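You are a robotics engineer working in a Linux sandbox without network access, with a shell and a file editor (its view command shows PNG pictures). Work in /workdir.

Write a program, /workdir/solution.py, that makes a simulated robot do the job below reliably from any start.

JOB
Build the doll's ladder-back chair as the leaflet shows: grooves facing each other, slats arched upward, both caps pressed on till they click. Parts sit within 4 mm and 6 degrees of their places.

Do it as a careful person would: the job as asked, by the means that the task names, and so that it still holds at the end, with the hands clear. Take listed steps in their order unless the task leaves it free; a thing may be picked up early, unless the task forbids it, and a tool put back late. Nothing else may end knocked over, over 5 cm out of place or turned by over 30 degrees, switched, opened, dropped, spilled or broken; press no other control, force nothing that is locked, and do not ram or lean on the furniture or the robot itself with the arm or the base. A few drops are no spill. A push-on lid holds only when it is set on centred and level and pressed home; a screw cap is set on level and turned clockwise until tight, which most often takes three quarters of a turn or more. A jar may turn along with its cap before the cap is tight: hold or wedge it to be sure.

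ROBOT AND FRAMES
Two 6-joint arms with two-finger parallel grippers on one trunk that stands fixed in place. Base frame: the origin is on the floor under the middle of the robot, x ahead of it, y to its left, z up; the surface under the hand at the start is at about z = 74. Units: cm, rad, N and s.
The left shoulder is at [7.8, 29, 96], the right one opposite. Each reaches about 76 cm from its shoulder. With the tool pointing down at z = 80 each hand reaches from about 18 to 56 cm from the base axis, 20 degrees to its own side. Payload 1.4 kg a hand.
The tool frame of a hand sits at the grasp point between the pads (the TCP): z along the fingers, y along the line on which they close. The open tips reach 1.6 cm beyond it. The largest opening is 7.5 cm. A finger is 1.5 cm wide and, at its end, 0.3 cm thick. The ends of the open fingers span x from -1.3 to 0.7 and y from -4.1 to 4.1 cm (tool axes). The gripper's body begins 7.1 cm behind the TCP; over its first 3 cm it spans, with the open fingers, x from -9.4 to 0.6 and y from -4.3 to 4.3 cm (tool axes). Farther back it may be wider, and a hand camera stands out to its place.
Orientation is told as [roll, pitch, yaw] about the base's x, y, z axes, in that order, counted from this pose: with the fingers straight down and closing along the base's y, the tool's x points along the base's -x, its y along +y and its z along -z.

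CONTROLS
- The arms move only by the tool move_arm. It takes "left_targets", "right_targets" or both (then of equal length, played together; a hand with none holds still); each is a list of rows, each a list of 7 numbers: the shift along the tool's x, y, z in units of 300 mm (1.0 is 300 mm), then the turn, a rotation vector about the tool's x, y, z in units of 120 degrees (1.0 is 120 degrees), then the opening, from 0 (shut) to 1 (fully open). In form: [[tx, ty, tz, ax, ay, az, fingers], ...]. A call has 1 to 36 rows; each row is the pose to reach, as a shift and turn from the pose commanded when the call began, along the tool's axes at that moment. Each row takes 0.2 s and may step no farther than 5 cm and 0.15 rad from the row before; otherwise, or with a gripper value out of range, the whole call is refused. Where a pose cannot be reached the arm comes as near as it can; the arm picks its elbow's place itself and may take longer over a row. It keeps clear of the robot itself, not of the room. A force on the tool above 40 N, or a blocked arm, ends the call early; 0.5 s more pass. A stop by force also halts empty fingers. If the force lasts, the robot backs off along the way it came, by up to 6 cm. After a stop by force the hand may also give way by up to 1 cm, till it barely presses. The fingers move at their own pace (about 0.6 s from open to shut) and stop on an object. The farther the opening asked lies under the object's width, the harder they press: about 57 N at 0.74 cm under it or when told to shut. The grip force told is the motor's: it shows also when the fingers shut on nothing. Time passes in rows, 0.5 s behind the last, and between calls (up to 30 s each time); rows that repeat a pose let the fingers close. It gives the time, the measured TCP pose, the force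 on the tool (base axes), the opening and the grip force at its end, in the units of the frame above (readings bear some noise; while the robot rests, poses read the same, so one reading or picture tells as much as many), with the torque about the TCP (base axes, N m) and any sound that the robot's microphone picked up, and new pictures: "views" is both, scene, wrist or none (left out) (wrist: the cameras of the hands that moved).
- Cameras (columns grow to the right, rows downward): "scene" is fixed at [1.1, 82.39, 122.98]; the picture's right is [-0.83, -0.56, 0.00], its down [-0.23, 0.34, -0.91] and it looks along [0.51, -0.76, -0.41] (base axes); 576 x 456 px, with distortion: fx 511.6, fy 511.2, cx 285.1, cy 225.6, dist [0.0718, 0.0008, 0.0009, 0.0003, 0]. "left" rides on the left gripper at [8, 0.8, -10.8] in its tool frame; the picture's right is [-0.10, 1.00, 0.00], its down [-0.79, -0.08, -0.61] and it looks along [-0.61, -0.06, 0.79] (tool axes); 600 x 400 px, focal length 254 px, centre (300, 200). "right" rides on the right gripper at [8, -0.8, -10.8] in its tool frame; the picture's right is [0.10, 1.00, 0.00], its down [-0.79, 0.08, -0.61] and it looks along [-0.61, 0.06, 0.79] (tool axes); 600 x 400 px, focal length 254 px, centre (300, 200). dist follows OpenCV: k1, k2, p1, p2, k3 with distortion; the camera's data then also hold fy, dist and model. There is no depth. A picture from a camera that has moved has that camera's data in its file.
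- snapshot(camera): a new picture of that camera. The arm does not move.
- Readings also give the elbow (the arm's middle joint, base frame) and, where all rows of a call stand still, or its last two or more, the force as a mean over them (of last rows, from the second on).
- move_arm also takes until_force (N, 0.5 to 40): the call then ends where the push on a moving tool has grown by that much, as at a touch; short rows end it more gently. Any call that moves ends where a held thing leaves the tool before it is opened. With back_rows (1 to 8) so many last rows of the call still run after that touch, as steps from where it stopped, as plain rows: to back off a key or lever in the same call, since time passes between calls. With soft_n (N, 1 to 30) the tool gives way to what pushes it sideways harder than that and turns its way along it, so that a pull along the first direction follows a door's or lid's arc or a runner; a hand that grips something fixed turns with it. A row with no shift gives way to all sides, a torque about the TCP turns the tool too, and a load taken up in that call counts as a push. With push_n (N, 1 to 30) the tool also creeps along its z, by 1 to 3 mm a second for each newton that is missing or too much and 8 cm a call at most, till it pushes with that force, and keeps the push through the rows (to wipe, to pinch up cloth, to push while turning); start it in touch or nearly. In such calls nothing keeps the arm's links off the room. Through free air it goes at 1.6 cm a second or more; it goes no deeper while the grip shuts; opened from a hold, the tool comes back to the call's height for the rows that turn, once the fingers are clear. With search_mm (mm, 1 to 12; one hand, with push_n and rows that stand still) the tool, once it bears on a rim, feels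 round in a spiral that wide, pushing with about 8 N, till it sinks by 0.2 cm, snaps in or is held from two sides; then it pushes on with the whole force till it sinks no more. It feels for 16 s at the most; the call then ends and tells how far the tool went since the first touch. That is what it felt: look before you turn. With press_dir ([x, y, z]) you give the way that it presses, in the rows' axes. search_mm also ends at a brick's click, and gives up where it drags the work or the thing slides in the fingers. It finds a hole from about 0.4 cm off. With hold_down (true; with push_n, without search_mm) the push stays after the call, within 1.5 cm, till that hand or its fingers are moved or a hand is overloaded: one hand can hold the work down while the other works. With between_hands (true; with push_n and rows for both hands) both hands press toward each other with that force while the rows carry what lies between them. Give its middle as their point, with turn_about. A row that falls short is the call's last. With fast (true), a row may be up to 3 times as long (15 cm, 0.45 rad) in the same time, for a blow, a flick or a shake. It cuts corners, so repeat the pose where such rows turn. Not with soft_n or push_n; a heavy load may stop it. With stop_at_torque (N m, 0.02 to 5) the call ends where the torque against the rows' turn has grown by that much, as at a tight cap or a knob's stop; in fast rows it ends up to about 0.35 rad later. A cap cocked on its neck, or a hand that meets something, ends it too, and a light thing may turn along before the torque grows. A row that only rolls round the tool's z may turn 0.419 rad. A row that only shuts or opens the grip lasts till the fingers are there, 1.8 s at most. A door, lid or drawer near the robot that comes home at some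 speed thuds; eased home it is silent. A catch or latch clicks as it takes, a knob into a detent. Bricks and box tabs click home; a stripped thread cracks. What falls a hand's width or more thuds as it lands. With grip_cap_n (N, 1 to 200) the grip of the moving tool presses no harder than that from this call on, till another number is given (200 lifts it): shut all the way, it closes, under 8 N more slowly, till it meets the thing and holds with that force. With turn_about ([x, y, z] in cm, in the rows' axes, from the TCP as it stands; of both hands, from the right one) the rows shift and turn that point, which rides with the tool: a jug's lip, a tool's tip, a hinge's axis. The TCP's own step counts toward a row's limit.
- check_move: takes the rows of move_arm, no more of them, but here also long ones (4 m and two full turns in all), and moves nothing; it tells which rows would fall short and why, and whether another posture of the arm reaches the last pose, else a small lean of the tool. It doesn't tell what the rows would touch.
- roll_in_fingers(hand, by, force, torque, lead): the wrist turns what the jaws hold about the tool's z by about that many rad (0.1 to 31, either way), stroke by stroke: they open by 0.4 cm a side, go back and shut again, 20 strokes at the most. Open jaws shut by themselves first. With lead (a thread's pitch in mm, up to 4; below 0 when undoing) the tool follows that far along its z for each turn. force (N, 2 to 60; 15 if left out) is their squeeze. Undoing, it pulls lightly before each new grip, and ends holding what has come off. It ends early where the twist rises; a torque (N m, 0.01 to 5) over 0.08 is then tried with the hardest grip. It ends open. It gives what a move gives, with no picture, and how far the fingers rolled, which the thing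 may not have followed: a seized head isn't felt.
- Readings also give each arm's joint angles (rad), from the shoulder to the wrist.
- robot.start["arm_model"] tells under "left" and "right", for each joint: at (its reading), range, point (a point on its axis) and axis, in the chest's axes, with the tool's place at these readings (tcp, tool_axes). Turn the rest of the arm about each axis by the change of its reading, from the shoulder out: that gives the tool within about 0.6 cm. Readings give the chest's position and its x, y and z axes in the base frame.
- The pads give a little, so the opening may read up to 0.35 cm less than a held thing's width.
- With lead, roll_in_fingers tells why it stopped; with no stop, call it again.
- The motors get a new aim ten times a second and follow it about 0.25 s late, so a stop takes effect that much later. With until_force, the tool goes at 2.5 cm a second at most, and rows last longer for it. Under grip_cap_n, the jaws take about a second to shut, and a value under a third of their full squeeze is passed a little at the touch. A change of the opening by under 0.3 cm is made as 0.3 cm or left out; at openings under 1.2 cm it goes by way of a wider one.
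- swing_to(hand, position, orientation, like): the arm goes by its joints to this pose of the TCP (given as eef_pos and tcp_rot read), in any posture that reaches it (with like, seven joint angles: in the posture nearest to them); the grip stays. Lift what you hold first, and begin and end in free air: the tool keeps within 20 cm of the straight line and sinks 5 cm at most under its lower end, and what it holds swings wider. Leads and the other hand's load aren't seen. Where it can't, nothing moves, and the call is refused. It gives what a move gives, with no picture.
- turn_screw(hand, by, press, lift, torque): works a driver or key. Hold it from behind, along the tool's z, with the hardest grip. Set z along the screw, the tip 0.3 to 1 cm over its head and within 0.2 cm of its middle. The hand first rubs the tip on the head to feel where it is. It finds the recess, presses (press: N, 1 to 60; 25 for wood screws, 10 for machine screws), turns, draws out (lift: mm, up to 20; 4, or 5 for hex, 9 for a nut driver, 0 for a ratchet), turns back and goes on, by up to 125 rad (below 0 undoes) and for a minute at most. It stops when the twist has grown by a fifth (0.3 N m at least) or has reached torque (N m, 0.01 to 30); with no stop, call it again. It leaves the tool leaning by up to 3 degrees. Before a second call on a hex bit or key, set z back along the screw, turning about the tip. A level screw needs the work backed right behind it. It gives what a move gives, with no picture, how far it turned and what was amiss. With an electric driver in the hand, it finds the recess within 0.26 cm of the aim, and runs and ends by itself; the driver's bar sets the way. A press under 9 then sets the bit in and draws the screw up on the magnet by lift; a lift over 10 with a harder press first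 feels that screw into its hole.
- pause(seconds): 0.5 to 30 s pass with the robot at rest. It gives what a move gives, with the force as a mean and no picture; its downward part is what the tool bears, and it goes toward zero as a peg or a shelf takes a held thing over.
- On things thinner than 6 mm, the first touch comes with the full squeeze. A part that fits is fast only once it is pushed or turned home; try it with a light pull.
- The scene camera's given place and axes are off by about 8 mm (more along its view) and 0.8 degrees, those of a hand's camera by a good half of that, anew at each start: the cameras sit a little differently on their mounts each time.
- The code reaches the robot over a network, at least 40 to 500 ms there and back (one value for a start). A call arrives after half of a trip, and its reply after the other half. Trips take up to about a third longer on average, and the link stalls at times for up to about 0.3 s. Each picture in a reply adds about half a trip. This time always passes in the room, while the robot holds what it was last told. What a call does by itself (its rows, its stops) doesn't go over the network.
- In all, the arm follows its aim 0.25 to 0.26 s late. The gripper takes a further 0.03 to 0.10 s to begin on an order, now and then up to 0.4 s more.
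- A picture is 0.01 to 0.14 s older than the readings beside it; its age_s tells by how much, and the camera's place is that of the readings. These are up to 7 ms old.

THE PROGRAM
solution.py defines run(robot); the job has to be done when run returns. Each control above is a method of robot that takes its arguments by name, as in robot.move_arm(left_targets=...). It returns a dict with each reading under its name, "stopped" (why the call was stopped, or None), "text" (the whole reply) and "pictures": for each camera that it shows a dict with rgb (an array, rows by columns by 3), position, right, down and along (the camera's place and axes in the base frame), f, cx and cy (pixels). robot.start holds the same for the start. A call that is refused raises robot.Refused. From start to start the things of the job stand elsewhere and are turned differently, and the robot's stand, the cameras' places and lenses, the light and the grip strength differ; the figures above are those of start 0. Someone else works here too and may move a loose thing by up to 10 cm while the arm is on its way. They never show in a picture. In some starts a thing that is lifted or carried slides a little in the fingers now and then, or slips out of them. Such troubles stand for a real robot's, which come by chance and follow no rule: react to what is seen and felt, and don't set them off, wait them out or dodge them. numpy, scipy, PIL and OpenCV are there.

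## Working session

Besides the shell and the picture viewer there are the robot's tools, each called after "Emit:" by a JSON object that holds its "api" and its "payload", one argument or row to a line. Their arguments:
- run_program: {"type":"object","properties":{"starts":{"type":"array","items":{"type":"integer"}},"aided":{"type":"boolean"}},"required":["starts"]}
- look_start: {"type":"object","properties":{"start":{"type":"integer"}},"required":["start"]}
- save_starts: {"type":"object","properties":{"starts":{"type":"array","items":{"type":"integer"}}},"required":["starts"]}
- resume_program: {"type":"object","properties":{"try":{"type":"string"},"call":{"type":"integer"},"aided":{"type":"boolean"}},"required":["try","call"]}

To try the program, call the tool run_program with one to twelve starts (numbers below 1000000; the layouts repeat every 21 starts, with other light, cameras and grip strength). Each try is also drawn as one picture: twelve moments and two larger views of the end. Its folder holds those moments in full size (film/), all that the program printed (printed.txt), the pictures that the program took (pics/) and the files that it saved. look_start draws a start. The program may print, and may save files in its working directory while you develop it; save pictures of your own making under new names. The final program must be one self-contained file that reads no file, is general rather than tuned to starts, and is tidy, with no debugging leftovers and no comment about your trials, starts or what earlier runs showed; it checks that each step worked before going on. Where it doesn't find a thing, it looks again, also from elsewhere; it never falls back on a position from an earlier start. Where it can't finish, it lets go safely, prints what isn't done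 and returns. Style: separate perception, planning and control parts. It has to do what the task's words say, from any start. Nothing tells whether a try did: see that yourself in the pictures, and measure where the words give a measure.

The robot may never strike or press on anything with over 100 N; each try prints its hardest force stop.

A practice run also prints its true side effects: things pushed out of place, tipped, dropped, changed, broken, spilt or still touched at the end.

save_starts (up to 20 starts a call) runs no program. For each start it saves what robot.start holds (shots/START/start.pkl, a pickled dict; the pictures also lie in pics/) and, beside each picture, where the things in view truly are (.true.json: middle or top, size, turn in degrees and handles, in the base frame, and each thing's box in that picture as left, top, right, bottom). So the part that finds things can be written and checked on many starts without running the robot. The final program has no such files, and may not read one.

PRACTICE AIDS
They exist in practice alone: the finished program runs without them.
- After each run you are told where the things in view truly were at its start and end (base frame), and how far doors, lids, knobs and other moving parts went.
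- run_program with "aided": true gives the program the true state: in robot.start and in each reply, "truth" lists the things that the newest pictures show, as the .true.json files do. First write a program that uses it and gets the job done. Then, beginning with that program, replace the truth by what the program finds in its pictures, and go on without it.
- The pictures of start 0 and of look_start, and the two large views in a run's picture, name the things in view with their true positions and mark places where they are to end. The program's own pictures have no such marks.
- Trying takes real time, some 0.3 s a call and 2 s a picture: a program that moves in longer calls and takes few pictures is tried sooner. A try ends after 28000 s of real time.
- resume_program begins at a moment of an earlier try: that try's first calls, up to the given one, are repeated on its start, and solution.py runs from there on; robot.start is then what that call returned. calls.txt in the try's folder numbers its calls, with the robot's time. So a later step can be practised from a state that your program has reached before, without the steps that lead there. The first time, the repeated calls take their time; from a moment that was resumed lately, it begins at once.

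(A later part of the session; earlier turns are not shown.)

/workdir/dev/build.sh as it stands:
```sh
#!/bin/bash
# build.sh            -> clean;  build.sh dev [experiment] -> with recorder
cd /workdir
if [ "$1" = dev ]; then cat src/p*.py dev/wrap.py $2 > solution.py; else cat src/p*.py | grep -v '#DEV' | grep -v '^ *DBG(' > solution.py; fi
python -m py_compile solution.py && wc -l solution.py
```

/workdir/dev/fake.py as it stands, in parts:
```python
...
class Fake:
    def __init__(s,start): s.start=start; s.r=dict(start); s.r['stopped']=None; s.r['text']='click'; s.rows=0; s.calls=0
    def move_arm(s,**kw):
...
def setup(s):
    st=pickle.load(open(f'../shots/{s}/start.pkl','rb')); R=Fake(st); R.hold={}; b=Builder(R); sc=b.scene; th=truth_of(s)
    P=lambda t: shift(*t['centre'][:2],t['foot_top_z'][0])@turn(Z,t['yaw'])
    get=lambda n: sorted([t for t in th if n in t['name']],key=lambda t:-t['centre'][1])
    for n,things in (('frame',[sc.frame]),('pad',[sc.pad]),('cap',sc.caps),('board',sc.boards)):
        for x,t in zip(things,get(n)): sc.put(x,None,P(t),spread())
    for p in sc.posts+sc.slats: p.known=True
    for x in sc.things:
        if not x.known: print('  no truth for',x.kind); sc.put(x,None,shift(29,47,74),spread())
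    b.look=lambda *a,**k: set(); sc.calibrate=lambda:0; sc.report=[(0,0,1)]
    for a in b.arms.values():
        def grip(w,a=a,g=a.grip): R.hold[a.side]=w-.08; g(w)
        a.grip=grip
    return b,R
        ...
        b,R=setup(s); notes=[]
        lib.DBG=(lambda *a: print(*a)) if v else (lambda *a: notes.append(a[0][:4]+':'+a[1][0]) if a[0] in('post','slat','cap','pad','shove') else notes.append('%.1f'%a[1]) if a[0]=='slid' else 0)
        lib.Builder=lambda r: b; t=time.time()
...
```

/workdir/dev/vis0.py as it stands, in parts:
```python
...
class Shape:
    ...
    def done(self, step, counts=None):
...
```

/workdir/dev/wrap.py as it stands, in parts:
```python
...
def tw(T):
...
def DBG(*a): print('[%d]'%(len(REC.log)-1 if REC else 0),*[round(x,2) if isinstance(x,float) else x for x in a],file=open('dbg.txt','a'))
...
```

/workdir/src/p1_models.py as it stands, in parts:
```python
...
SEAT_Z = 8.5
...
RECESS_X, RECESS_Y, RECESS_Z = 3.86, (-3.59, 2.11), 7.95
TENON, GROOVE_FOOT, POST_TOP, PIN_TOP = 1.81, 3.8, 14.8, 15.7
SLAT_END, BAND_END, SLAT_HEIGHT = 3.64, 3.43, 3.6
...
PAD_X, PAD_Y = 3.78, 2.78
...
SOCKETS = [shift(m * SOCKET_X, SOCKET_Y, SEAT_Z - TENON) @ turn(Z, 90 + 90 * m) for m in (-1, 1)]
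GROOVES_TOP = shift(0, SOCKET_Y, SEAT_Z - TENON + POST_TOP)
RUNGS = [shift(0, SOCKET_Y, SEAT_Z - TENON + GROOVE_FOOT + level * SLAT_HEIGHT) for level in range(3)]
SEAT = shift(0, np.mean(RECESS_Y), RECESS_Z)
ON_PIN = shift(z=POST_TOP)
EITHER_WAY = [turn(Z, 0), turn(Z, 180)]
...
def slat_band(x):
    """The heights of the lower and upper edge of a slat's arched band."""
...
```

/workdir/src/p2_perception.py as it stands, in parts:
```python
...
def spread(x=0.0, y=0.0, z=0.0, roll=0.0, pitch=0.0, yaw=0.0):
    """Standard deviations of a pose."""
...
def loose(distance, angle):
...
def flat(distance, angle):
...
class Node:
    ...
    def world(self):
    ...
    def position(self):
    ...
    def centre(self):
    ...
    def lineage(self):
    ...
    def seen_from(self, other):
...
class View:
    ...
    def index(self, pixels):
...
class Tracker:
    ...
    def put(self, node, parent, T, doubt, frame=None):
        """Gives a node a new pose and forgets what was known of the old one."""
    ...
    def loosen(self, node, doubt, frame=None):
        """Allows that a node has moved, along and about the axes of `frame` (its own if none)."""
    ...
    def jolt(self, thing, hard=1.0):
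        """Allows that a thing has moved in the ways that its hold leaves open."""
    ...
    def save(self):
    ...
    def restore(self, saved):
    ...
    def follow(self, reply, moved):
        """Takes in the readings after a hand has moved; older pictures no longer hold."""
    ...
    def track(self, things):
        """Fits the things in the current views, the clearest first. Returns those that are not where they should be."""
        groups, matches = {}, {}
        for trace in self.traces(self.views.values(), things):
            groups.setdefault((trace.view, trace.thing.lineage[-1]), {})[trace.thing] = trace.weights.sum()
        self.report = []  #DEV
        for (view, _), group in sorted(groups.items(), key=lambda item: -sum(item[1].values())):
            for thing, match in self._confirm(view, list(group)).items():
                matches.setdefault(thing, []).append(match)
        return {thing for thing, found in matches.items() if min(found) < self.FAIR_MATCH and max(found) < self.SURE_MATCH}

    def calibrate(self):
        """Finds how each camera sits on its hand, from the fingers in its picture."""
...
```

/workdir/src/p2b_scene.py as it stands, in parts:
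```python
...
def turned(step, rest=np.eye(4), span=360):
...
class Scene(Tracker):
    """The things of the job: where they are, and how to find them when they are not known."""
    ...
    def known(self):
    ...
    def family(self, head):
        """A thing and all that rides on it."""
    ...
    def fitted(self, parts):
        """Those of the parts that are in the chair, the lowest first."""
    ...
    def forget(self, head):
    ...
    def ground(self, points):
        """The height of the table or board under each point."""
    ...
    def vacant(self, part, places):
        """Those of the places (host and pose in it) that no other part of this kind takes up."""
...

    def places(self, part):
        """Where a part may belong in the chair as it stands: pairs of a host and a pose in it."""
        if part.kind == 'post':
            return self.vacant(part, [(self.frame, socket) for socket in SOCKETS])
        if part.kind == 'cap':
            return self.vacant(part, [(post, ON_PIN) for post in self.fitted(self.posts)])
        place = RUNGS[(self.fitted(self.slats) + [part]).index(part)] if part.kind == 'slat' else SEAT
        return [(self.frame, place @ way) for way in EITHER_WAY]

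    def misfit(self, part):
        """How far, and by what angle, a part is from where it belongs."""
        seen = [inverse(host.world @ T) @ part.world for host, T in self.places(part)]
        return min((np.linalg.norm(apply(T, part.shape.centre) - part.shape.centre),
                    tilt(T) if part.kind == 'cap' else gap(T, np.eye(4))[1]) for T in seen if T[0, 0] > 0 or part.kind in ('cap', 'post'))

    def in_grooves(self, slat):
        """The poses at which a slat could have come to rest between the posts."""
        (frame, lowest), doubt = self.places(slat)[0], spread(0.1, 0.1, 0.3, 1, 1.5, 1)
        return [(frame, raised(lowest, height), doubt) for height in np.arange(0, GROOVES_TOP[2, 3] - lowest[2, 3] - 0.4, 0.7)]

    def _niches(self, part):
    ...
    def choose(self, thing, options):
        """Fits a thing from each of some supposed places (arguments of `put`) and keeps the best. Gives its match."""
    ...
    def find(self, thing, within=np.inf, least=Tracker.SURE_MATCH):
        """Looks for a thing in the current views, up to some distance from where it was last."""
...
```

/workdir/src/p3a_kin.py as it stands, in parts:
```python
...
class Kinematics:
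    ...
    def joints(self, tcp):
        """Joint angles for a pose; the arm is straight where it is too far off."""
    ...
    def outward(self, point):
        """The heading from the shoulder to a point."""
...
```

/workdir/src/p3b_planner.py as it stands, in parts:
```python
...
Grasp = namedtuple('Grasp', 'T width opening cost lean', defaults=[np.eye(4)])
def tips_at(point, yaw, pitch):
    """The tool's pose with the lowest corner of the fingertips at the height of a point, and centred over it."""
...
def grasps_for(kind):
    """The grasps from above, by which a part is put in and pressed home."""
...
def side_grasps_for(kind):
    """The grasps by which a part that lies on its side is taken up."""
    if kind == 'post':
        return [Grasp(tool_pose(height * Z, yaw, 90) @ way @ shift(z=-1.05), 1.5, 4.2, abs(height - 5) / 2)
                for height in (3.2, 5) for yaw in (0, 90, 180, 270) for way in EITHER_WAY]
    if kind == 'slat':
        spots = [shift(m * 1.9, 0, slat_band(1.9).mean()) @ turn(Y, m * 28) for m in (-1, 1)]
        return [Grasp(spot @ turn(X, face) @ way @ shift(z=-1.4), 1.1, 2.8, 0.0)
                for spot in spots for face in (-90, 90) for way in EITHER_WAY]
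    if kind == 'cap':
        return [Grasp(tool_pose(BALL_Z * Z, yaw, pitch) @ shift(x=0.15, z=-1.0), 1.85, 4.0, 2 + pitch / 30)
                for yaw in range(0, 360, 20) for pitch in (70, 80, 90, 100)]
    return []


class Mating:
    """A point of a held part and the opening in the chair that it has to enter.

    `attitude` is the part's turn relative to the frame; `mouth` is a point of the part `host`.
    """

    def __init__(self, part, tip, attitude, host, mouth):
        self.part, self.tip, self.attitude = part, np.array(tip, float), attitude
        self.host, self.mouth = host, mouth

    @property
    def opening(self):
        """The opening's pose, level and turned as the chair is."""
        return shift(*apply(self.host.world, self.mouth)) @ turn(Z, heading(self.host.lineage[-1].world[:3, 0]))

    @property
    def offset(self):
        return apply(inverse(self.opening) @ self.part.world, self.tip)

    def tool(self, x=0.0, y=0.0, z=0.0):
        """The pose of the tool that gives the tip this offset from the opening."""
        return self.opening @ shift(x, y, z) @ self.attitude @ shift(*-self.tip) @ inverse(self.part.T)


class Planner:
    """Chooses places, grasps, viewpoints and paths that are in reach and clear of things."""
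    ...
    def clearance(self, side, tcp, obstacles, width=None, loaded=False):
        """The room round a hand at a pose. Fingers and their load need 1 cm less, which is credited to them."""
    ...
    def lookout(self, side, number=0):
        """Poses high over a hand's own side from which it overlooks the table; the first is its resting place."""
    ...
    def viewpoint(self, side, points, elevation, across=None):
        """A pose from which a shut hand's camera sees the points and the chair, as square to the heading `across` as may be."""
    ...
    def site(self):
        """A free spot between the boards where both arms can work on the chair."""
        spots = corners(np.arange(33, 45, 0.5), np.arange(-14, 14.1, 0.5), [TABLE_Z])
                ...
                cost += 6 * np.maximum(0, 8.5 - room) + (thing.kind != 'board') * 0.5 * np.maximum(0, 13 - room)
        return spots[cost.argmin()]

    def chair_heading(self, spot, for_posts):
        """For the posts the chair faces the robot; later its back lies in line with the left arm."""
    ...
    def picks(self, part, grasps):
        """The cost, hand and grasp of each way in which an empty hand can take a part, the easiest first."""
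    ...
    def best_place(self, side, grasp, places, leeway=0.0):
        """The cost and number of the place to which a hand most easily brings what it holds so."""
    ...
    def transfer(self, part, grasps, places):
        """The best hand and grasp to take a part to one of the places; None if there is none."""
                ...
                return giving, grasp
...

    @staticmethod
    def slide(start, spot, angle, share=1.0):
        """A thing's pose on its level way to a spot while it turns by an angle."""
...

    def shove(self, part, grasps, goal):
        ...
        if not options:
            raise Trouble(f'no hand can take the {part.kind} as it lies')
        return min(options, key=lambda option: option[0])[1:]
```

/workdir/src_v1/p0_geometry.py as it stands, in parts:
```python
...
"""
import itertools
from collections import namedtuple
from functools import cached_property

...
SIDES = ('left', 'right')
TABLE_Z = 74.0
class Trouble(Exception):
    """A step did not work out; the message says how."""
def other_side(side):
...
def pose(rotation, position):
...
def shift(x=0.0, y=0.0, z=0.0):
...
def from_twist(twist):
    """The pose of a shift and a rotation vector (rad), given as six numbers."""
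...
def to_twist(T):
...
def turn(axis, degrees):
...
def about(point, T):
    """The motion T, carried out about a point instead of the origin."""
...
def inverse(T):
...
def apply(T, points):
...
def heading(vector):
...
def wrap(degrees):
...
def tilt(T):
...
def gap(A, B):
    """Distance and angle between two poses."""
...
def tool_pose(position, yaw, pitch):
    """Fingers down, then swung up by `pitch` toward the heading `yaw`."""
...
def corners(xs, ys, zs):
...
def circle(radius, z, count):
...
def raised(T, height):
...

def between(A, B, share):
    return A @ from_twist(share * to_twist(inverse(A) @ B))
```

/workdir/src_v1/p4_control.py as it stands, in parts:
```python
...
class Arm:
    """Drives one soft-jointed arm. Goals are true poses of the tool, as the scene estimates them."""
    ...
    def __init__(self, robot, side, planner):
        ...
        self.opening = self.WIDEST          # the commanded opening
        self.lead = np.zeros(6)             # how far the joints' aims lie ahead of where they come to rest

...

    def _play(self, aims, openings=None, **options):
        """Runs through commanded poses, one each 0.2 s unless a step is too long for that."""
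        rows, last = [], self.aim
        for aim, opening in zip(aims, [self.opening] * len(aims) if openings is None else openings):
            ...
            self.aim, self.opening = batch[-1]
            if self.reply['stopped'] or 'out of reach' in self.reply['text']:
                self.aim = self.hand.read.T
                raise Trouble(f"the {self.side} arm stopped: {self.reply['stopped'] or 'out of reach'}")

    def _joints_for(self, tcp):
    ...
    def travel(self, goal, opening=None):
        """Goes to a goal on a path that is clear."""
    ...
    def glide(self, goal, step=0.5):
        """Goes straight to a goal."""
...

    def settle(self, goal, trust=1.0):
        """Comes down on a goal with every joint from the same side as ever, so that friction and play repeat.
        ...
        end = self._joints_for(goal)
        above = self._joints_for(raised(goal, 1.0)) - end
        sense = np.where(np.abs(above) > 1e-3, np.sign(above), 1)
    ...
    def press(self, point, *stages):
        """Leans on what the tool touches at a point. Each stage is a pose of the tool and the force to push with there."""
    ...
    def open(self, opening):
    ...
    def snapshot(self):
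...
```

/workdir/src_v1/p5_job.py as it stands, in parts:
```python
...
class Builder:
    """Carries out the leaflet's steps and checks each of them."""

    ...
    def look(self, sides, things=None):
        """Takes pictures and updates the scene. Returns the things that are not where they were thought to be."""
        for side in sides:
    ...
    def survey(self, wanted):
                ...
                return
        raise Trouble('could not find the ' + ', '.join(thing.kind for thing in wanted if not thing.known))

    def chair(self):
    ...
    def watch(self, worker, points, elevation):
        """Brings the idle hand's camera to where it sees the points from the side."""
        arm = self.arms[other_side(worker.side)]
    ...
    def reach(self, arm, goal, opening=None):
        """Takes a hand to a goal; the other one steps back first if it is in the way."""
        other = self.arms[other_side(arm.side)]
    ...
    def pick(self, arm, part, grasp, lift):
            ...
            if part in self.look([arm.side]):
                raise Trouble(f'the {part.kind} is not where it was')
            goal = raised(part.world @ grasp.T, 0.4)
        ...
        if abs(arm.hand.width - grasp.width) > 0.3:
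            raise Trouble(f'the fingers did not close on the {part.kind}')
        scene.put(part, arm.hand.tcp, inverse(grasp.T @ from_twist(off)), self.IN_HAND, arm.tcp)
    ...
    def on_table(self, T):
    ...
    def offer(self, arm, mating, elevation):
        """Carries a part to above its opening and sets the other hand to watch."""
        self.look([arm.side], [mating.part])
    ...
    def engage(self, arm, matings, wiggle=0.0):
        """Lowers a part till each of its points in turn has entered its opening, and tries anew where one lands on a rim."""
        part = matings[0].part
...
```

```bash
cd /workdir && python - <<'E'
p='src/p2_perception.py'; s=open(p).read()
s=s.replace("if min(found) < self.FAIR_MATCH and max(found) < self.SURE_MATCH}","if min(found) + max(found) < self.FAIR_MATCH + self.SURE_MATCH}")
s=s.replace('''        return {thing for thing, found in matches.items() if min(found) + max(found) < self.FAIR_MATCH + self.SURE_MATCH}''',
'''        return {thing for thing, found in matches.items()
                if max(found) < self.SURE_MATCH and min(found) + max(found) < self.FAIR_MATCH + self.SURE_MATCH}''')
open(p,'w').write(s)

p='src/p2b_scene.py'; s=open(p).read()
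a=s.index('    def places(self'); b=s.index('    def in_grooves')
s=s[:a]+'''    def places(self, part):
        """Where a part may go in the chair as it stands: pairs of a host and a pose in it."""
        if part.kind == 'post':
            places = self.vacant(part, [(self.frame, socket) for socket in SOCKETS])
        elif part.kind == 'cap':
            places = self.vacant(part, [(post, T) for post in self.fitted(self.posts) for T in turned(20, ON_PIN)])
        else:
            place = RUNGS[(self.fitted(self.slats) + [part]).index(part)] if part.kind == 'slat' else SEAT
            places = [(self.frame, place @ way) for way in EITHER_WAY]
        if self.fitted([part]):
            return [min(places, key=lambda place: np.dot(gap(place[0].world @ place[1], part.world), (100, 1)))]
        return places

    def misfit(self, part):
        """How far, and by what angle, a part in the chair is from its place."""
        (host, place), centre = self.places(part)[0], part.shape.centre
        T = inverse(place) @ part.seen_from(host)
        return np.linalg.norm(apply(T, centre) - centre), tilt(T) if part.kind == 'cap' else gap(T, np.eye(4))[1]

'''+s[b:]
open(p,'w').write(s)

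p='src/p3b_planner.py'; s=open(p).read()
s=s.replace('''        spots = [shift(m * 1.9, 0, slat_band(1.9).mean()) @ turn(Y, m * 28) for m in (-1, 1)]
        return [Grasp(spot @ turn(X, face) @ way @ shift(z=-1.4), 1.1, 2.8, 0.0)
                for spot in spots for face in (-90, 90) for way in EITHER_WAY]
''','''        flank = shift(-1.9, 0, slat_band(1.9).mean()) @ turn(Y, -28)
        return [Grasp(way @ flank @ turn(X, face) @ shift(z=-1.4), 1.1, 2.8, 0.0) for way in EITHER_WAY for face in (-90, 90)]
''')
s=s.replace('''class Mating:''','''def pokes_at(point):
    """The ways of setting the shut fingertips on a point of a part."""
    return [Grasp(tips_at(point, yaw, pitch), 0.0, 0.0, pitch / 30) for yaw in (0, 90, 180, 270) for pitch in (10, 25, 40)]


class Mating:''')
s=s.replace('''        """A free spot between the boards where both arms can work on the chair."""''','''        """A free spot between the boards where both arms can work on the chair; where it stands, if that is nearly as good."""''')
s=s.replace('''        return spots[cost.argmin()]
''','''        here = np.r_[self.scene.frame.position[:2], TABLE_Z]
        nearby = cost[np.linalg.norm(spots - here, axis=1) < 1.5]
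        return here if nearby.min(initial=np.inf) < cost.min() + 1.5 else spots[cost.argmin()]
''')
s=s.replace('''    @staticmethod
    def slide''','''    def resting_place(self, side, part):
        """A pose in which a hand lays its part on a free bit of the table, as low as may be."""
        obstacles, options = self.obstacles(side, False), []
        for x, y, pitch in itertools.product(range(32, 54, 3), range(-45, 46, 3), (-15, 0, 15, 25)):
            tcp = tool_pose((x, y, 0), self.arms[side].outward((x, y)), pitch)
            vertices = apply(tcp @ part.T, part.shape.vertices)
            tcp = raised(tcp, (self.scene.ground(vertices) - vertices[:, 2]).max())
            strain = self.strain(side, tcp)
            if strain < np.inf:
                room = self.clearance(side, raised(tcp, 1.5), obstacles, loaded=True)
                options.append((strain + 3 * apply(tcp @ part.T, part.shape.centre)[2] - 10 * room, tcp))
        return min(options, key=lambda option: option[0])[1]

    @staticmethod
    def slide''')
open(p,'w').write(s)

p='src/p4_control.py'; s=open(p).read()
s=s.replace('''            if self.reply['stopped'] or 'out of reach' in self.reply['text']:
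                self.aim = self.hand.read.T
                raise Trouble(f"the {self.side} arm stopped: {self.reply['stopped'] or 'out of reach'}")
''','''            self.clicked |= bool(re.search(r'heard:.*(snap|click)', self.reply['text']))
            if self.reply['stopped']:
                self.aim = self.hand.read.T
                raise Trouble(self.reply['stopped'])
            if self.load and self.empty:
                raise Trouble(f'the {self.load.kind} has slipped out')
''')
s=s.replace('''        self.lead = np.zeros(6) ''','''        self.clicked = False                # whether something was heard to click home
        self.lead = np.zeros(6) ''')
s=s.replace('''    @property
    def force(self):
        return np.array(self.reply.get(self.side + '_mean force', self.reply[self.side + '_contact_force']))
''','''    @property
    def load(self):
        return next((thing for thing in self.scene.things if thing.parent is self.hand.tcp), None)

    @property
    def empty(self):
        return self.hand.width < 0.15

    @property  #DEV
    def force(self):  #DEV
        return np.array(self.reply.get(self.side + '_mean force', self.reply[self.side + '_contact_force']))  #DEV
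  #DEV
'''.rstrip('\n')+'\n',).replace("  #DEV\n\n    def _play","  #DEV\n    def _play")
s=s.replace("def settle(self, goal, trust=1.0):","def settle(self, goal, trust=1.0, up=Z):").replace("self._joints_for(raised(goal, 1.0)) - end","self._joints_for(shift(*up) @ goal) - end")
open(p,'w').write(s)
p='src/p0_geometry.py'; s=open(p).read()
s=s.replace("import itertools\n","import itertools\nimport re\n")
open(p,'w').write(s)
E
cat > src/p5_handling.py <<'E'


class Handler:
    """What the two arms can do together: look for things, take them, pass them on and put them in."""

    def __init__(self, robot):
        self.scene = Scene(robot.start)
        self.planner = Planner(robot.start, self.scene)
        self.arms = {side: Arm(robot, side, self.planner) for side in SIDES}
        self.frame = self.scene.frame

    def other(self, arm):
        return self.arms[other_side(arm.side)]

    # ---- Looking

    def look(self, arms=None, things=None):
        """Takes pictures and updates the scene. Returns the things that are not where they were thought to be."""
        for arm in arms or self.arms.values():
            if arm.side not in self.scene.views:
                arm.snapshot()
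        astray = self.scene.track(things or self.scene.known())
        if astray: DBG('astray', [t.kind for t in astray], *self.scene.report)  #DEV
        return astray

    def observe(self, arm, touched=0.0):
        """Looks at the part in a hand and at the chair with both cameras; a touch may have shifted them."""
        scene = self.scene
        scene.loosen(self.frame, touched * spread(0, 0, 0.04, 0.6, 0.6))
        scene.loosen(arm.hand.tcp, touched * loose(0.1, 0.5))
        for thing in [self.frame, arm.load] + scene.fitted(scene.posts):
            scene.jolt(thing, touched)
        return self.look(things=scene.family(self.frame) + [arm.load]) & {self.frame, arm.load}

    def verify(self, arm, touched=0.0):
        for thing in self.observe(arm, touched):
            raise Trouble(f'the {thing.kind} is not where it was')

    def search(self, wanted, goals, least):
        """Takes each hand to a goal and looks from there for the wanted things. Tells whether all are known then."""
        scene = self.scene
        for arm in self.arms.values():
            self.reach(arm, goals(arm), 0.0)
        for thing in self.look() & set(wanted + scene.boards):
            if not thing.held:
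                scene.forget(thing)
        for thing in wanted:
            if not thing.known and thing.parent is None and (scene.boards[0].known or thing is scene.boards[0]):
                found = scene.find(thing, 14, least) or scene.find(thing, least=least)
                DBG('find', thing.kind, found, thing.centre, heading(thing.world[:3, 0]), tilt(thing.world))
        return all(thing.known for thing in wanted)

    def survey(self, wanted):
        """Looks over the table, from more places and with less demand if need be, till the wanted things are found."""
        planner = self.planner

        def close_by(arm):
            missed = next(thing for thing in wanted if not thing.known)
            if arm.load or missed.centre[2] < TABLE_Z:
                return planner.lookout(arm.side)
            return planner.viewpoint(arm.side, np.r_[missed.centre[:2], TABLE_Z + 1.5] + circle(4, 0, 6), 55)

        lookouts = [lambda arm, number=number: planner.lookout(arm.side, number) for number in range(4)]
        for least, goals in itertools.product((0.57, 0.48), lookouts[:1] + [close_by] + lookouts[1:]):
            if self.search(wanted, goals, least):
                return
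        raise Trouble('could not find the ' + ', '.join(thing.kind for thing in wanted if not thing.known))

    def watch(self, worker, points, elevation):
        """Brings the idle hand's camera to where it sees the points from the side."""
        arm = self.other(worker)
        across = heading(np.mean(points, 0) - worker.hand.camera.position)
        arm.travel(self.planner.viewpoint(arm.side, points, elevation, across), 0.0)

    # ---- Taking and putting down

    def rest(self, arm):
        goal = self.planner.lookout(arm.side)
        if gap(arm.tcp, goal)[0] > 4:
            arm.travel(goal)

    def reach(self, arm, goal, opening=None):
        """Takes a hand to a goal; the other one steps back first if it is in the way."""
        planner = self.planner
        rooms = [planner.clearance(arm.side, T, planner.obstacles(arm.side, both), opening, True)
                 for T in (goal, between(arm.tcp, goal, 0.5)) for both in (True, False)]
        if any(shared < min(alone, planner.ROOM_TO_PASS) for shared, alone in (rooms[:2], rooms[2:])):
            self.rest(self.other(arm))
        arm.travel(goal, opening)

    def approach(self, arm, part, grasp):
        """Steers a hand by sight to just short of a grasp. Tells whether the part was still there."""
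        scene, T = self.scene, grasp.lean @ grasp.T
        up = -(part.world @ T)[:3, 2] if part.held else Z

        def short_by(distance):
            return shift(*distance * up) @ part.world @ T

        rise = 4.5 if part.held else part.vertices[:, 2].max() + 3.2 - short_by(0)[2, 3]
        if part.held:
            arm.travel(short_by(rise + 1), grasp.opening)
        else:
            self.reach(arm, short_by(rise + 1), grasp.opening)
            scene.jolt(part.lineage[-1])
        arm.settle(short_by(rise), up=up)
        for _ in range(5):
            if part in self.look([arm]):
                return False
            miss = np.abs(to_twist(inverse(short_by(0.4)) @ arm.tcp)[:3])
            DBG('approach', part.kind, tw(inverse(short_by(0.4)) @ arm.tcp), *scene.report)
            if (miss < (0.22, 0.12, 0.22)).all():
                break
            arm.settle(short_by(0.4), 0.7, up)
        return True

    def pick(self, arm, part, grasp, lift):
        """Takes a part from where it rests, or out of the other hand."""
        scene, giver = self.scene, self.other(arm) if part.held else None
        if not self.approach(arm, part, grasp):
            if not part.held:
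                scene.decoys.append(part.centre)
                scene.forget(part)
            raise Trouble(f'the {part.kind} is not where it was')
        goal = part.world @ grasp.lean @ grasp.T
        tip = apply(goal, 1.6 * Z)
        arm.glide(raised(goal, -0.25 * (tip[2] < scene.ground(tip) + 0.25)), 0.2)
        off = to_twist(inverse(goal) @ arm.tcp) * (1, 0, 1, 0, 1, 0)
        arm.grip(grasp.width)
        DBG('grip', arm.hand.width, arm.force, off)
        if abs(arm.hand.width - grasp.width) > 0.35 or arm.empty:
            arm.open(grasp.opening)
            raise Trouble(f'the fingers did not close on the {part.kind}')
        scene.put(part, arm.hand.tcp, inverse(grasp.T @ from_twist(off)), scene.IN_HAND, arm.tcp)
        if giver:
            giver.open(giver.hand.width + 1.0)
            giver.glide(giver.tcp @ shift(z=-5), 1.0)
            self.rest(giver)
        elif lift:
            arm.glide(raised(arm.tcp, lift + 1.3))

    def hand_over(self, giver, targets):
        """Passes a part to the other hand, if possible so that it can then go to one of the targets."""
        planner, part, taker = self.planner, giver.load, self.other(giver)
        upright = [grasp for grasp in grasps_for(part.kind) if not tilt(grasp.lean)]
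        useful = [grasp for grasp in upright if planner.best_place(taker.side, grasp, targets)[1] is not None]
        meeting = planner.meeting(giver.side, part, useful) or planner.meeting(giver.side, part, upright + side_grasps_for(part.kind))
        if meeting is None:
            self.lay_down(giver)
            raise Trouble(f'the {part.kind} has to be taken anew')
        DBG('hand over', giver.side, meeting[0][:3, 3], planner.arms[giver.side].joints(meeting[0]), tw(meeting[1].T))
        self.rest(taker)
        giver.travel(meeting[0])
        self.scene.jolt(part, 3)
        self.look([giver])
        self.pick(taker, part, meeting[1], 0)

    def take(self, part, targets, lift):
        """Gets a part into a hand that can bring it to one of the targets. Gives that arm and the target's number."""
        planner, side_grasps = self.planner, side_grasps_for(part.kind)
        for _ in range(7):
            arm = next((arm for arm in self.arms.values() if arm.load is part), None)
            if arm:
                number = planner.best_place(arm.side, Grasp(inverse(part.T), arm.hand.width, 0, 0), targets, 0.5)[1]
                if number is not None and (held_from_above(part) or part.kind == 'cap'):
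                    return arm, number
                self.hand_over(arm, targets)
            elif choice := planner.transfer(part, grasps_for(part.kind) + side_grasps * (part.kind == 'cap'), targets):
                DBG(part.kind, choice[0], tw(choice[1].T), tilt(choice[1].lean))
                self.pick(self.arms[choice[0]], part, choice[1], lift)
            elif not (picks := planner.picks(part, side_grasps)):
                raise Trouble(f'no hand can take the {part.kind} as it lies')
            elif part.kind == 'cap':
                angle = planner.arms[picks[0][1]].outward(part.position) - heading(part.world[:3, 2])
                self.shove(part, side_grasps, about(part.centre, turn(Z, angle)) @ part.world)
            else:
                self.pick(self.arms[picks[0][1]], part, picks[0][2], lift)
        raise Trouble(f'no hand gets a good hold of the {part.kind}')

    def let_go(self, arm, parent, T, doubt, room=2.0):
        part = arm.load
        self.scene.put(part, parent, T, doubt)
        arm.open(min(arm.hand.width + room, arm.WIDEST))

    def shove(self, part, grasps, goal):
        """Carries a thing low over the table to a goal's spot, and turns it toward the goal."""
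        side, grasp, angle = self.planner.shove(part, grasps, goal)
        DBG('shove', side, grasp.T[:3, 3], angle, goal[:2, 3])
        arm, slide, rest = self.arms[side], self.planner.slide, part.world

        def set_down(T):
            return slide(rest, np.r_[T[:2, 3], rest[2, 3]], heading((T @ inverse(rest))[:3, 0]))

        self.pick(arm, part, grasp, 1.0)
        self.rest(self.other(arm))
        count = int(max(gap(rest, goal)[0] / 1.2, abs(angle) / 5)) + 2
        way = [slide(set_down(part.world), goal[:3, 3], angle, share) @ inverse(part.T) for share in np.linspace(0, 1, count)]
        arm.follow([raised(T, 1.8) for T in way])
        arm.settle(raised(way[-1], 0.8))
        arm.glide(raised(way[-1], -0.1), 0.25)
        self.let_go(arm, None, set_down(part.world), spread())
        self.scene.jolt(part, 1.5)
        arm.glide(raised(arm.tcp, 4), 1.0)
        if part in self.look([arm]):
            raise Trouble(f'the {part.kind} is not where it was put')

    def lay_down(self, arm):
        """Leaves the part in a hand on a free bit of the table."""
        part = arm.load
        goal = self.planner.resting_place(arm.side, part)
        self.reach(arm, raised(goal, 3))
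        arm.settle(raised(goal, 1.5))
        arm.glide(goal, 0.25)
        self.let_go(arm, None, part.world, spread())
        self.scene.forget(part)
        arm.glide(raised(arm.tcp, 6), 1.0)

    # ---- Putting in

    def offer(self, arm, mating, elevation):
        """Carries a part to above its opening and sets the other hand to watch."""
        self.look([arm], [mating.part])
        self.reach(arm, mating.tool(z=3.5))
        self.watch(arm, apply(mating.opening, corners((-0.5, 0.5), (-0.5, 0.5), (0.1, 1.5))), elevation)
        arm.settle(mating.tool(z=2.4))
        self.scene.jolt(mating.part, 3)
        self.scene.jolt(self.frame)
        self.look()
        DBG('offer', mating.offset, tw(mating.part.T), *self.scene.report)
        self.verify(arm)
        arm.settle(mating.tool(z=1.0), 0.6)
        self.verify(arm, 0.3)
        DBG('offer', mating.offset, *self.scene.report)

    def engage(self, arm, matings, wiggle=0.0):
        """Lowers a part till each of its points in turn has entered its opening, and tries anew where one lands on a rim."""
        for attempt in range(14):
            arm.settle(matings[0].tool(z=0.45), 0.35)
            self.verify(arm, 1.0 if attempt else 0.3)
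            DBG('hover', matings[0].offset, tw(inverse(matings[0].tool()) @ arm.tcp)[3:], min(self.scene.report, key=lambda r: r[3:]))
            if np.abs(matings[0].offset[:2]).max() > 0.22:
                continue
            for mating, depth in zip(matings, (0.5, 0.7)):
                heights = np.arange(0.3, -depth, -0.035 if wiggle else -0.2)
                arm.follow([mating.tool(wiggle * np.sin(1.1 * k), wiggle * np.cos(1.45 * k), z) for k, z in enumerate(heights)]
                           + [mating.tool(z=-depth)])
                self.verify(arm, 1.0)
                DBG('DOWN', mating.offset, arm.force, min(self.scene.report, key=lambda r: r[3:]))
                if mating.offset[2] > -0.2 or np.abs(mating.offset[:2]).max() > 0.45:
                    break
            else:
                return
        raise Trouble(f'the {arm.load.kind} does not go in')
E
git mv -k src/p5_job.py src/p6_job.py 2>/dev/null || mv src/p5_job.py src/p6_job.py
cat > src/p6_job.py <<'E'


# =============================================================================
# The job
# =============================================================================

class Builder(Handler):
    """Carries out the leaflet's steps and checks each of them."""

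    PATIENCE = 20           # setbacks before it gives up
    NEAR, SQUARE = 0.3, 4.0  # how close to its place a part has to be seen

    def __init__(self, robot):
        super().__init__(robot)
        self.done = []

    def to_do(self):
        """The parts that are not yet done, in the leaflet's order; of like ones, any that is under way comes first."""
        scene = self.scene
        return [part for parts in (scene.posts, scene.slats, scene.caps, [scene.pad])
                for part in sorted(parts, key=lambda part: (not part.held, not scene.fitted([part]), part.parent is not None))
                if part not in self.done]

    def sits(self, part):
        distance, angle = self.scene.misfit(part)
        DBG('sits', part.kind, distance, angle, *self.scene.report)
        return distance < self.NEAR and angle < self.SQUARE

    def place_chair(self, for_posts):
        """Sets the chair where both arms can work on it."""
        for _ in range(5):
            spot = self.planner.site()
            goal = shift(*spot) @ turn(Z, self.planner.chair_heading(spot, for_posts))
            distance, angle = gap(self.frame.world, goal)
            if distance < 1.5 and angle < (20 if self.done else 8):
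                return
            self.shove(self.frame, grasps_for('frame'), goal)
        raise Trouble('the chair does not come to stand where it should')

    def withdraw(self, arm, way):
        """Takes an opened hand away from the chair and looks how that stands."""
        scene = self.scene
        arm.glide(shift(*way) @ arm.tcp, 1.2)
        scene.put(self.frame, None, on_table(self.frame.world), flat(0.4, 3))
        for post in scene.fitted(scene.posts):
            scene.jolt(post)
        return self.look()

    def fit_post(self, post):
        inside, places = bool(self.scene.fitted([post])), [place for _, place in self.scene.places(post)]
        arm, number = self.take(post, [self.frame.world @ place for place in places], 0 if inside else 3.0)
        place = places[number]
        mating = Mating(post, (0, 0, 0), pose(place[:3, :3], 0), self.frame, place[:3, 3] + TENON * Z)
        if not inside:
            self.offer(arm, mating, 35)
            self.engage(arm, [mating], 0.3)
        for force in (2, 5, 9, 14):
            arm.press(post.position, (mating.tool(z=-TENON), -force * Z))
            self.observe(arm, 1.0)
            DBG('seat', mating.offset, arm.force)
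            if mating.offset[2] < 0.12 - TENON:
                break
        if self.scene.fitted(self.scene.posts) and not inside:
            self.swing_chair(arm)
        self.let_go(arm, self.frame, place, spread(0.02, 0.02, 0.2, 0.7, 0.7, 1.5), 2.8)
        if post in self.withdraw(arm, 8.5 * Z) or not self.sits(post):
            raise Trouble('the post is not home in its socket')

    def swing_chair(self, arm):
        """Turns the chair for the slats, by the post in hand."""
        start, spot = on_table(self.frame.world), self.planner.site()
        angle = wrap(self.planner.chair_heading(spot, False) - heading(start[:3, 0]))
        self.rest(self.other(arm))
        hold = inverse(start) @ arm.tcp
        arm.follow([self.planner.slide(start, spot, angle, share) @ hold for share in np.linspace(0, 1, 16)])
        self.scene.put(self.frame, None, on_table(arm.tcp @ inverse(hold)), flat(0.6, 3))

    def fit_slat(self, slat):
        scene = self.scene
        if not scene.fitted([slat]):
            self.thread_slat(slat)
        for _ in range(3):
            self.look()
            match, _ = scene.choose(slat, scene.in_grooves(slat))
            if match < scene.SURE_MATCH:
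                scene.forget(slat)
                raise Trouble('the slat is not in the grooves')
            if self.sits(slat):
                return
            self.push_home(slat, slat_band(0)[1] * Z)
        raise Trouble('the slat sticks in the grooves')

    def thread_slat(self, slat):
        """Enters a slat's ends into the grooves, one after the other, and slides it down as far as the hand can follow."""
        scene, rung = self.scene, self.scene.places(slat)[0][1]
        arm, number = self.take(slat, [self.frame.world @ GROOVES_TOP @ way for way in EITHER_WAY], 2.0)
        way = EITHER_WAY[number]
        ahead = int(np.sign((way @ inverse(slat.T))[0, 2]))
        matings = []
        for m in (ahead, -ahead):
            post, = (post for post in scene.posts if post.T[0, 3] * m > 0)
            matings.append(Mating(slat, apply(way, m * SLAT_END * X), turn(Y, 6 * ahead) @ way, post, (0.72, 0, POST_TOP)))
        self.offer(arm, matings[0], 25)
        self.engage(arm, matings)
        sliding = Mating(slat, (0, 0, 0), way, self.frame, GROOVES_TOP[:3, 3])
        obstacles = self.planner.obstacles(arm.side, False)
        depths = np.linspace(1.0, GROOVES_TOP[2, 3] - rung[2, 3], 30)
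        depth = max([1.0, *itertools.takewhile(lambda d: self.planner.clearance(arm.side, sliding.tool(z=-d), obstacles) > 1.3, depths)])
        arm.glide(sliding.tool(z=-1.0))
        arm.glide(sliding.tool(z=-depth))
        self.observe(arm, 1.0)
        DBG('slid', depth, sliding.offset, arm.force)
        self.let_go(arm, self.frame, rung @ way, spread(0.05, 0.05, 0.1, 0.7, 0.7, 0.7), 1.6)
        slat.known = False
        self.withdraw(arm, (depth + 1.5) * Z)

    def push_home(self, part, point):
        """Pushes a part in the chair down to its place with the shut fingertips."""
        host, place = self.scene.places(part)[0]
        part.known = False
        choice = self.planner.transfer(part, pokes_at(point), [host.world @ place])
        part.known = True
        if choice is None:
            raise Trouble(f'no hand gets at the {part.kind}')
        arm, poke = self.arms[choice[0]], choice[1]
        DBG('poke', arm.side, tw(poke.T))
        if not self.approach(arm, part, poke):
            raise Trouble(f'the {part.kind} is not where it was')
        start, goal = arm.tcp, raised(host.world @ place @ poke.T, -0.4)
        arm.glide(goal, 0.3)
        arm.press(apply(goal, 1.6 * Z), (goal, -3 * Z))
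        part.known = False
        self.withdraw(arm, start[:3, 3] + 2 * Z - arm.tcp[:3, 3])

    def fit_cap(self, cap):
        inside, places = bool(self.scene.fitted([cap])), self.scene.places(cap)
        arm, number = self.take(cap, [post.world @ place for post, place in places], 0 if inside else 2.0)
        post, place = places[number]
        mating = Mating(cap, (0, 0, 0), turn(Z, heading((post.T @ place)[:3, 0])), post, PIN_TOP * Z)
        if not inside:
            self.offer(arm, mating, 15)
            self.engage(arm, [mating])
        arm.clicked = False
        for force in (4, 8, 12, 15, 18, 22, 26, 30) if held_from_above(cap) else ():
            arm.press(cap.position, (mating.tool(z=POST_TOP - PIN_TOP), -force * Z))
            if arm.clicked:
                break
            self.observe(arm, 1.0)
            DBG('press', force, mating.offset, arm.force, tilt(cap.seen_from(post)), tilt(self.frame.world))
        arm.press(cap.position, (mating.tool(z=POST_TOP - PIN_TOP), 0 * Z))
        self.let_go(arm, post, place, spread(0.03, 0.03, 0.1, 1, 1))
        if cap in self.withdraw(arm, 4 * Z):
            raise Trouble('the cap is not on its pin')
        if not arm.clicked:
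            raise Trouble('the cap has yet to be pressed home')

    def fit_pad(self, pad):
        front, lean = (0, RECESS_Y[0] + 0.3, SEAT_Z), turn(X, 15)
        arm, number = self.take(pad, [self.frame.world @ shift(*front) @ lean @ shift(y=PAD_Y) @ way for way in EITHER_WAY], 2.0)
        way = EITHER_WAY[number]
        mating = Mating(pad, apply(way, -PAD_Y * Y), lean @ way, self.frame, front)
        self.offer(arm, mating, 40)
        self.engage(arm, [mating], 0.2)
        arm.glide(mating.tool(y=-0.35, z=-0.4), 0.15)
        start, forward = arm.tcp, -mating.opening[:3, 1]
        self.let_go(arm, self.frame, SEAT @ way, spread(0.05, 0.1, 0.2, 4, 1, 1), 0.8)
        self.scene.loosen(self.frame, flat(0.4, 3))  #DEV
        self.look()  #DEV
        DBG('placed', tw(inverse(SEAT @ way) @ pad.T), *self.scene.report)
        arm.follow([shift(*0.5 * forward) @ start], arm.WIDEST)
        arm.glide(shift(*(0.7 * forward - 0.8 * Z)) @ start, 0.2)
        arm.glide(shift(*(1.4 * forward - 0.8 * Z)) @ start, 0.15)
        arm.glide(shift(*(0.8 * forward - 0.6 * Z)) @ start, 0.3)
        self.scene.put(pad, self.frame, SEAT @ way, spread(0.15, 0.15, 0.2, 4, 3, 2))
        if pad in self.withdraw(arm, -4 * arm.tcp[:3, 2]) or not self.sits(pad):
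            raise Trouble('the pad does not lie flat in the seat')

    def inspect(self):
        """Looks the chair over from two sides, with the hands off it."""
        scene, (left, right) = self.scene, self.arms.values()
        points = np.array([part.centre for part in self.done])
        self.reach(right, self.planner.viewpoint(right.side, points, 30, heading(self.frame.world[:3, 0])), 0.0)
        self.watch(right, points, 30)
        for part in self.done:
            scene.loosen(part, loose(0.1, 1))
        astray = self.look()
        for part in self.done:
            if part in astray or (part.kind != 'cap' and not self.sits(part)):
                self.done.remove(part)
                raise Trouble(f'the {part.kind} has left its place')

    def back_off(self):
        """After a setback: notes what the hands have lost, and lifts them clear."""
        for arm in self.arms.values():
            if arm.load and (arm.empty or 'left the tool' in (arm.reply['stopped'] or '')):
                self.scene.forget(arm.load)
            if arm.load is self.frame:
                self.lay_down(arm)
            if self.planner.clearance(arm.side, arm.tcp, self.planner.obstacles(arm.side, False), loaded=True) < 3.0:
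                arm.glide(raised(arm.tcp, 4), 1.0)

    def work(self):
        """Goes on from wherever the job stands till it is finished."""
        scene = self.scene
        steps = {'post': self.fit_post, 'slat': self.fit_slat, 'cap': self.fit_cap, 'pad': self.fit_pad}
        self.survey(scene.boards + [self.frame] + self.to_do())
        while self.to_do():
            part = self.to_do()[0]
            self.place_chair(part.kind == 'post')
            steps[part.kind](part)
            self.done.append(part)
        self.inspect()

    def build(self):
        self.scene.calibrate()
        for setbacks in range(self.PATIENCE):
            try:
                if setbacks:
                    self.back_off()
                self.work()
                break
            except Trouble as trouble:
                DBG('TROUBLE', trouble)
                print(f'Setback: {trouble}.')
        for arm in self.arms.values():
            self.rest(arm)
        print('Not done: ' + ', '.join(part.kind for part in self.to_do()) + '.' if self.to_do() else 'The chair is built.')


def run(robot):
    Builder(robot).build()
E
python - <<'E'
p='/workdir/src/p0_geometry.py'; s=open(p).read()
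s=s.replace('''def between(A''','''def on_table(T):
    return shift(*T[:2, 3], TABLE_Z) @ turn(Z, heading(T[:3, 0]))


def between(A''')
open(p,'w').write(s)
p='/workdir/src/p3b_planner.py'; s=open(p).read()
s=s.replace('''def pokes_at''','''def held_from_above(part):
    return tilt(part.T) > 120


def pokes_at''')
open(p,'w').write(s)
p='/workdir/dev/fake.py'; s=open(p).read()
s=s.replace("s.r['text']='click'","s.r['text']='heard: snap'").replace("sc.report=[(0,0,1)]","sc.report=['aaa99']; sc.choose=lambda t,o:(sc.put(t,*o[0]) or 1,0)")
s=s.replace("if a[0]=='slid' else 0","if a[0]=='slid' else 0")
open(p,'w').write(s)
E
cd dev; export OMP_NUM_THREADS=1 OPENBLAS_NUM_THREADS=1; sed -i 's/PATIENCE = 20 /PATIENCE = 6  /' ../src/p6_job.py; (timeout 500 python fake.py 0 1 2 3 4 5 6 7 8 9 10 > ../tmp/o1 2>&1 & timeout 500 python fake.py 11 12 13 14 15 16 17 18 19 20 > ../tmp/o2 2>&1; wait); cat ../tmp/o1 ../tmp/o2 | grep -v "is built"
```

```text
0 ok cpu 26 rows 1400 calls 160 shov:l post:r post:l slat:l 5.8 slat:l 5.9 slat:l 3.8 cap:l cap:r pad:r
1 ok cpu 28 rows 1359 calls 152 shov:r post:r post:l slat:l 5.8 slat:l 5.9 slat:l 3.8 cap:l cap:r pad:r
2 ok cpu 28 rows 1426 calls 158 shov:r post:r post:l slat:l 5.8 slat:l 5.9 slat:l 3.8 cap:l cap:r pad:r
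3 ok cpu 27 rows 1527 calls 171 shov:l shov:l post:r post:l slat:l 5.8 slat:l 5.9 slat:l 3.8 cap:l cap:r pad:r
4 ok cpu 27 rows 1435 calls 159 shov:l post:r post:l slat:l 5.8 slat:l 5.9 slat:l 3.8 cap:l cap:r pad:r
5 ok cpu 28 rows 1429 calls 159 shov:l post:r post:l slat:l 5.8 slat:l 5.9 slat:l 3.8 cap:l cap:r pad:r
6 ok cpu 32 rows 1403 calls 159 shov:l post:r post:l slat:l 5.8 slat:l 5.9 slat:l 3.8 cap:l cap:r pad:r
7 ok cpu 50 rows 1542 calls 173 shov:r shov:l post:r post:l slat:l 5.8 slat:l 5.9 slat:l 3.8 cap:l cap:r pad:r
8 ok cpu 37 rows 1381 calls 158 shov:r post:r post:l slat:l 5.8 slat:l 5.9 slat:l 3.8 cap:l cap:r pad:r
9 ok cpu 35 rows 1361 calls 153 shov:r post:r post:l slat:l 5.8 slat:l 5.9 slat:l 3.8 cap:l cap:r pad:r
10 ok cpu 32 rows 1483 calls 165 shov:l shov:l post:r post:l slat:l 5.8 slat:l 5.9 slat:l 3.8 cap:l cap:r pad:r
11 ok cpu 29 rows 1389 calls 158 shov:r post:r post:l slat:l 5.8 slat:l 5.9 slat:l 3.8 cap:l cap:r pad:r
12 ok cpu 27 rows 1463 calls 165 shov:r shov:l post:r post:l slat:l 5.8 slat:l 5.9 slat:l 3.8 cap:l cap:r pad:r
13 ok cpu 27 rows 1505 calls 171 shov:l shov:l post:r post:l slat:l 5.8 slat:l 5.9 slat:l 3.8 cap:l cap:r pad:r
14 ok cpu 27 rows 1485 calls 170 shov:l shov:l post:r post:l slat:l 5.8 slat:l 5.9 slat:l 3.8 cap:l cap:r pad:r
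15 ok cpu 25 rows 1389 calls 159 shov:l post:r post:l slat:l 5.8 slat:l 5.9 slat:l 3.8 cap:l cap:r pad:r
16 ok cpu 29 rows 1416 calls 159 shov:l post:r post:l slat:l 5.8 slat:l 5.9 slat:l 3.8 cap:l cap:r pad:r
17 ok cpu 28 rows 1429 calls 159 shov:l post:r post:l slat:l 5.8 slat:l 5.9 slat:l 3.8 cap:l cap:r pad:r
18 ok cpu 35 rows 1386 calls 153 shov:l post:r post:l slat:l 5.8 slat:l 5.9 slat:l 3.8 cap:l cap:r pad:r
19 ok cpu 47 rows 1364 calls 152 shov:r post:r post:l slat:l 5.8 slat:l 5.9 slat:l 3.8 cap:l cap:r pad:r
20 ok cpu 36 rows 1503 calls 171 shov:l shov:l post:r post:l slat:l 5.8 slat:l 5.9 slat:l 3.8 cap:l cap:r pad:r
```

```bash
cd /workdir && python - <<'E'
p='src/p5_handling.py'; s=open(p).read()
s=s.replace("found = scene.find(thing, 14, least) or scene.find(thing, least=least)","demand = min(least, scene.SURE_MATCH) if thing.kind in ('board', 'frame') else least\n                found = scene.find(thing, 14, demand) or scene.find(thing, np.inf, demand)")
open(p,'w').write(s)
E
cat > dev/x_meet.py <<'E'
def main(robot):
    b=Builder(robot); b.build(); sc,P=b.scene,b.planner
    if any(a.load for a in b.arms.values()) or int(abs(robot.start['left_eef_pos'][0])*100)%3: return
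    for part in (sc.slats[0],sc.posts[0]):
        saved=sc.save(); g=side_grasps_for(part.kind)[-1]; giver,taker=b.arms['right'],b.arms['left']
        giver.open(g.width); sc.put(part,giver.hand.tcp,inverse(g.T),spread())
        giving,grasp=P.meeting('right',part,[x for x in grasps_for(part.kind) if not tilt(x.lean)]); taking=giving@part.T@grasp.T; sc.restore(saved)
        DBG('MEET',part.kind,giving[:3,3],P.arms['right'].joints(giving),P.arms['left'].joints(taking))
        giver.travel(giving); taker.travel(taking@shift(z=-6),grasp.opening); taker.glide(taking,1.0); DBG('at',tw(inverse(taking)@taker.tcp)); b.look()
        taker.glide(taking@shift(z=-6),1.0); b.rest(taker); b.rest(giver)
E
dev/build.sh dev dev/x_meet.py
```

```text
2035 solution.py
```

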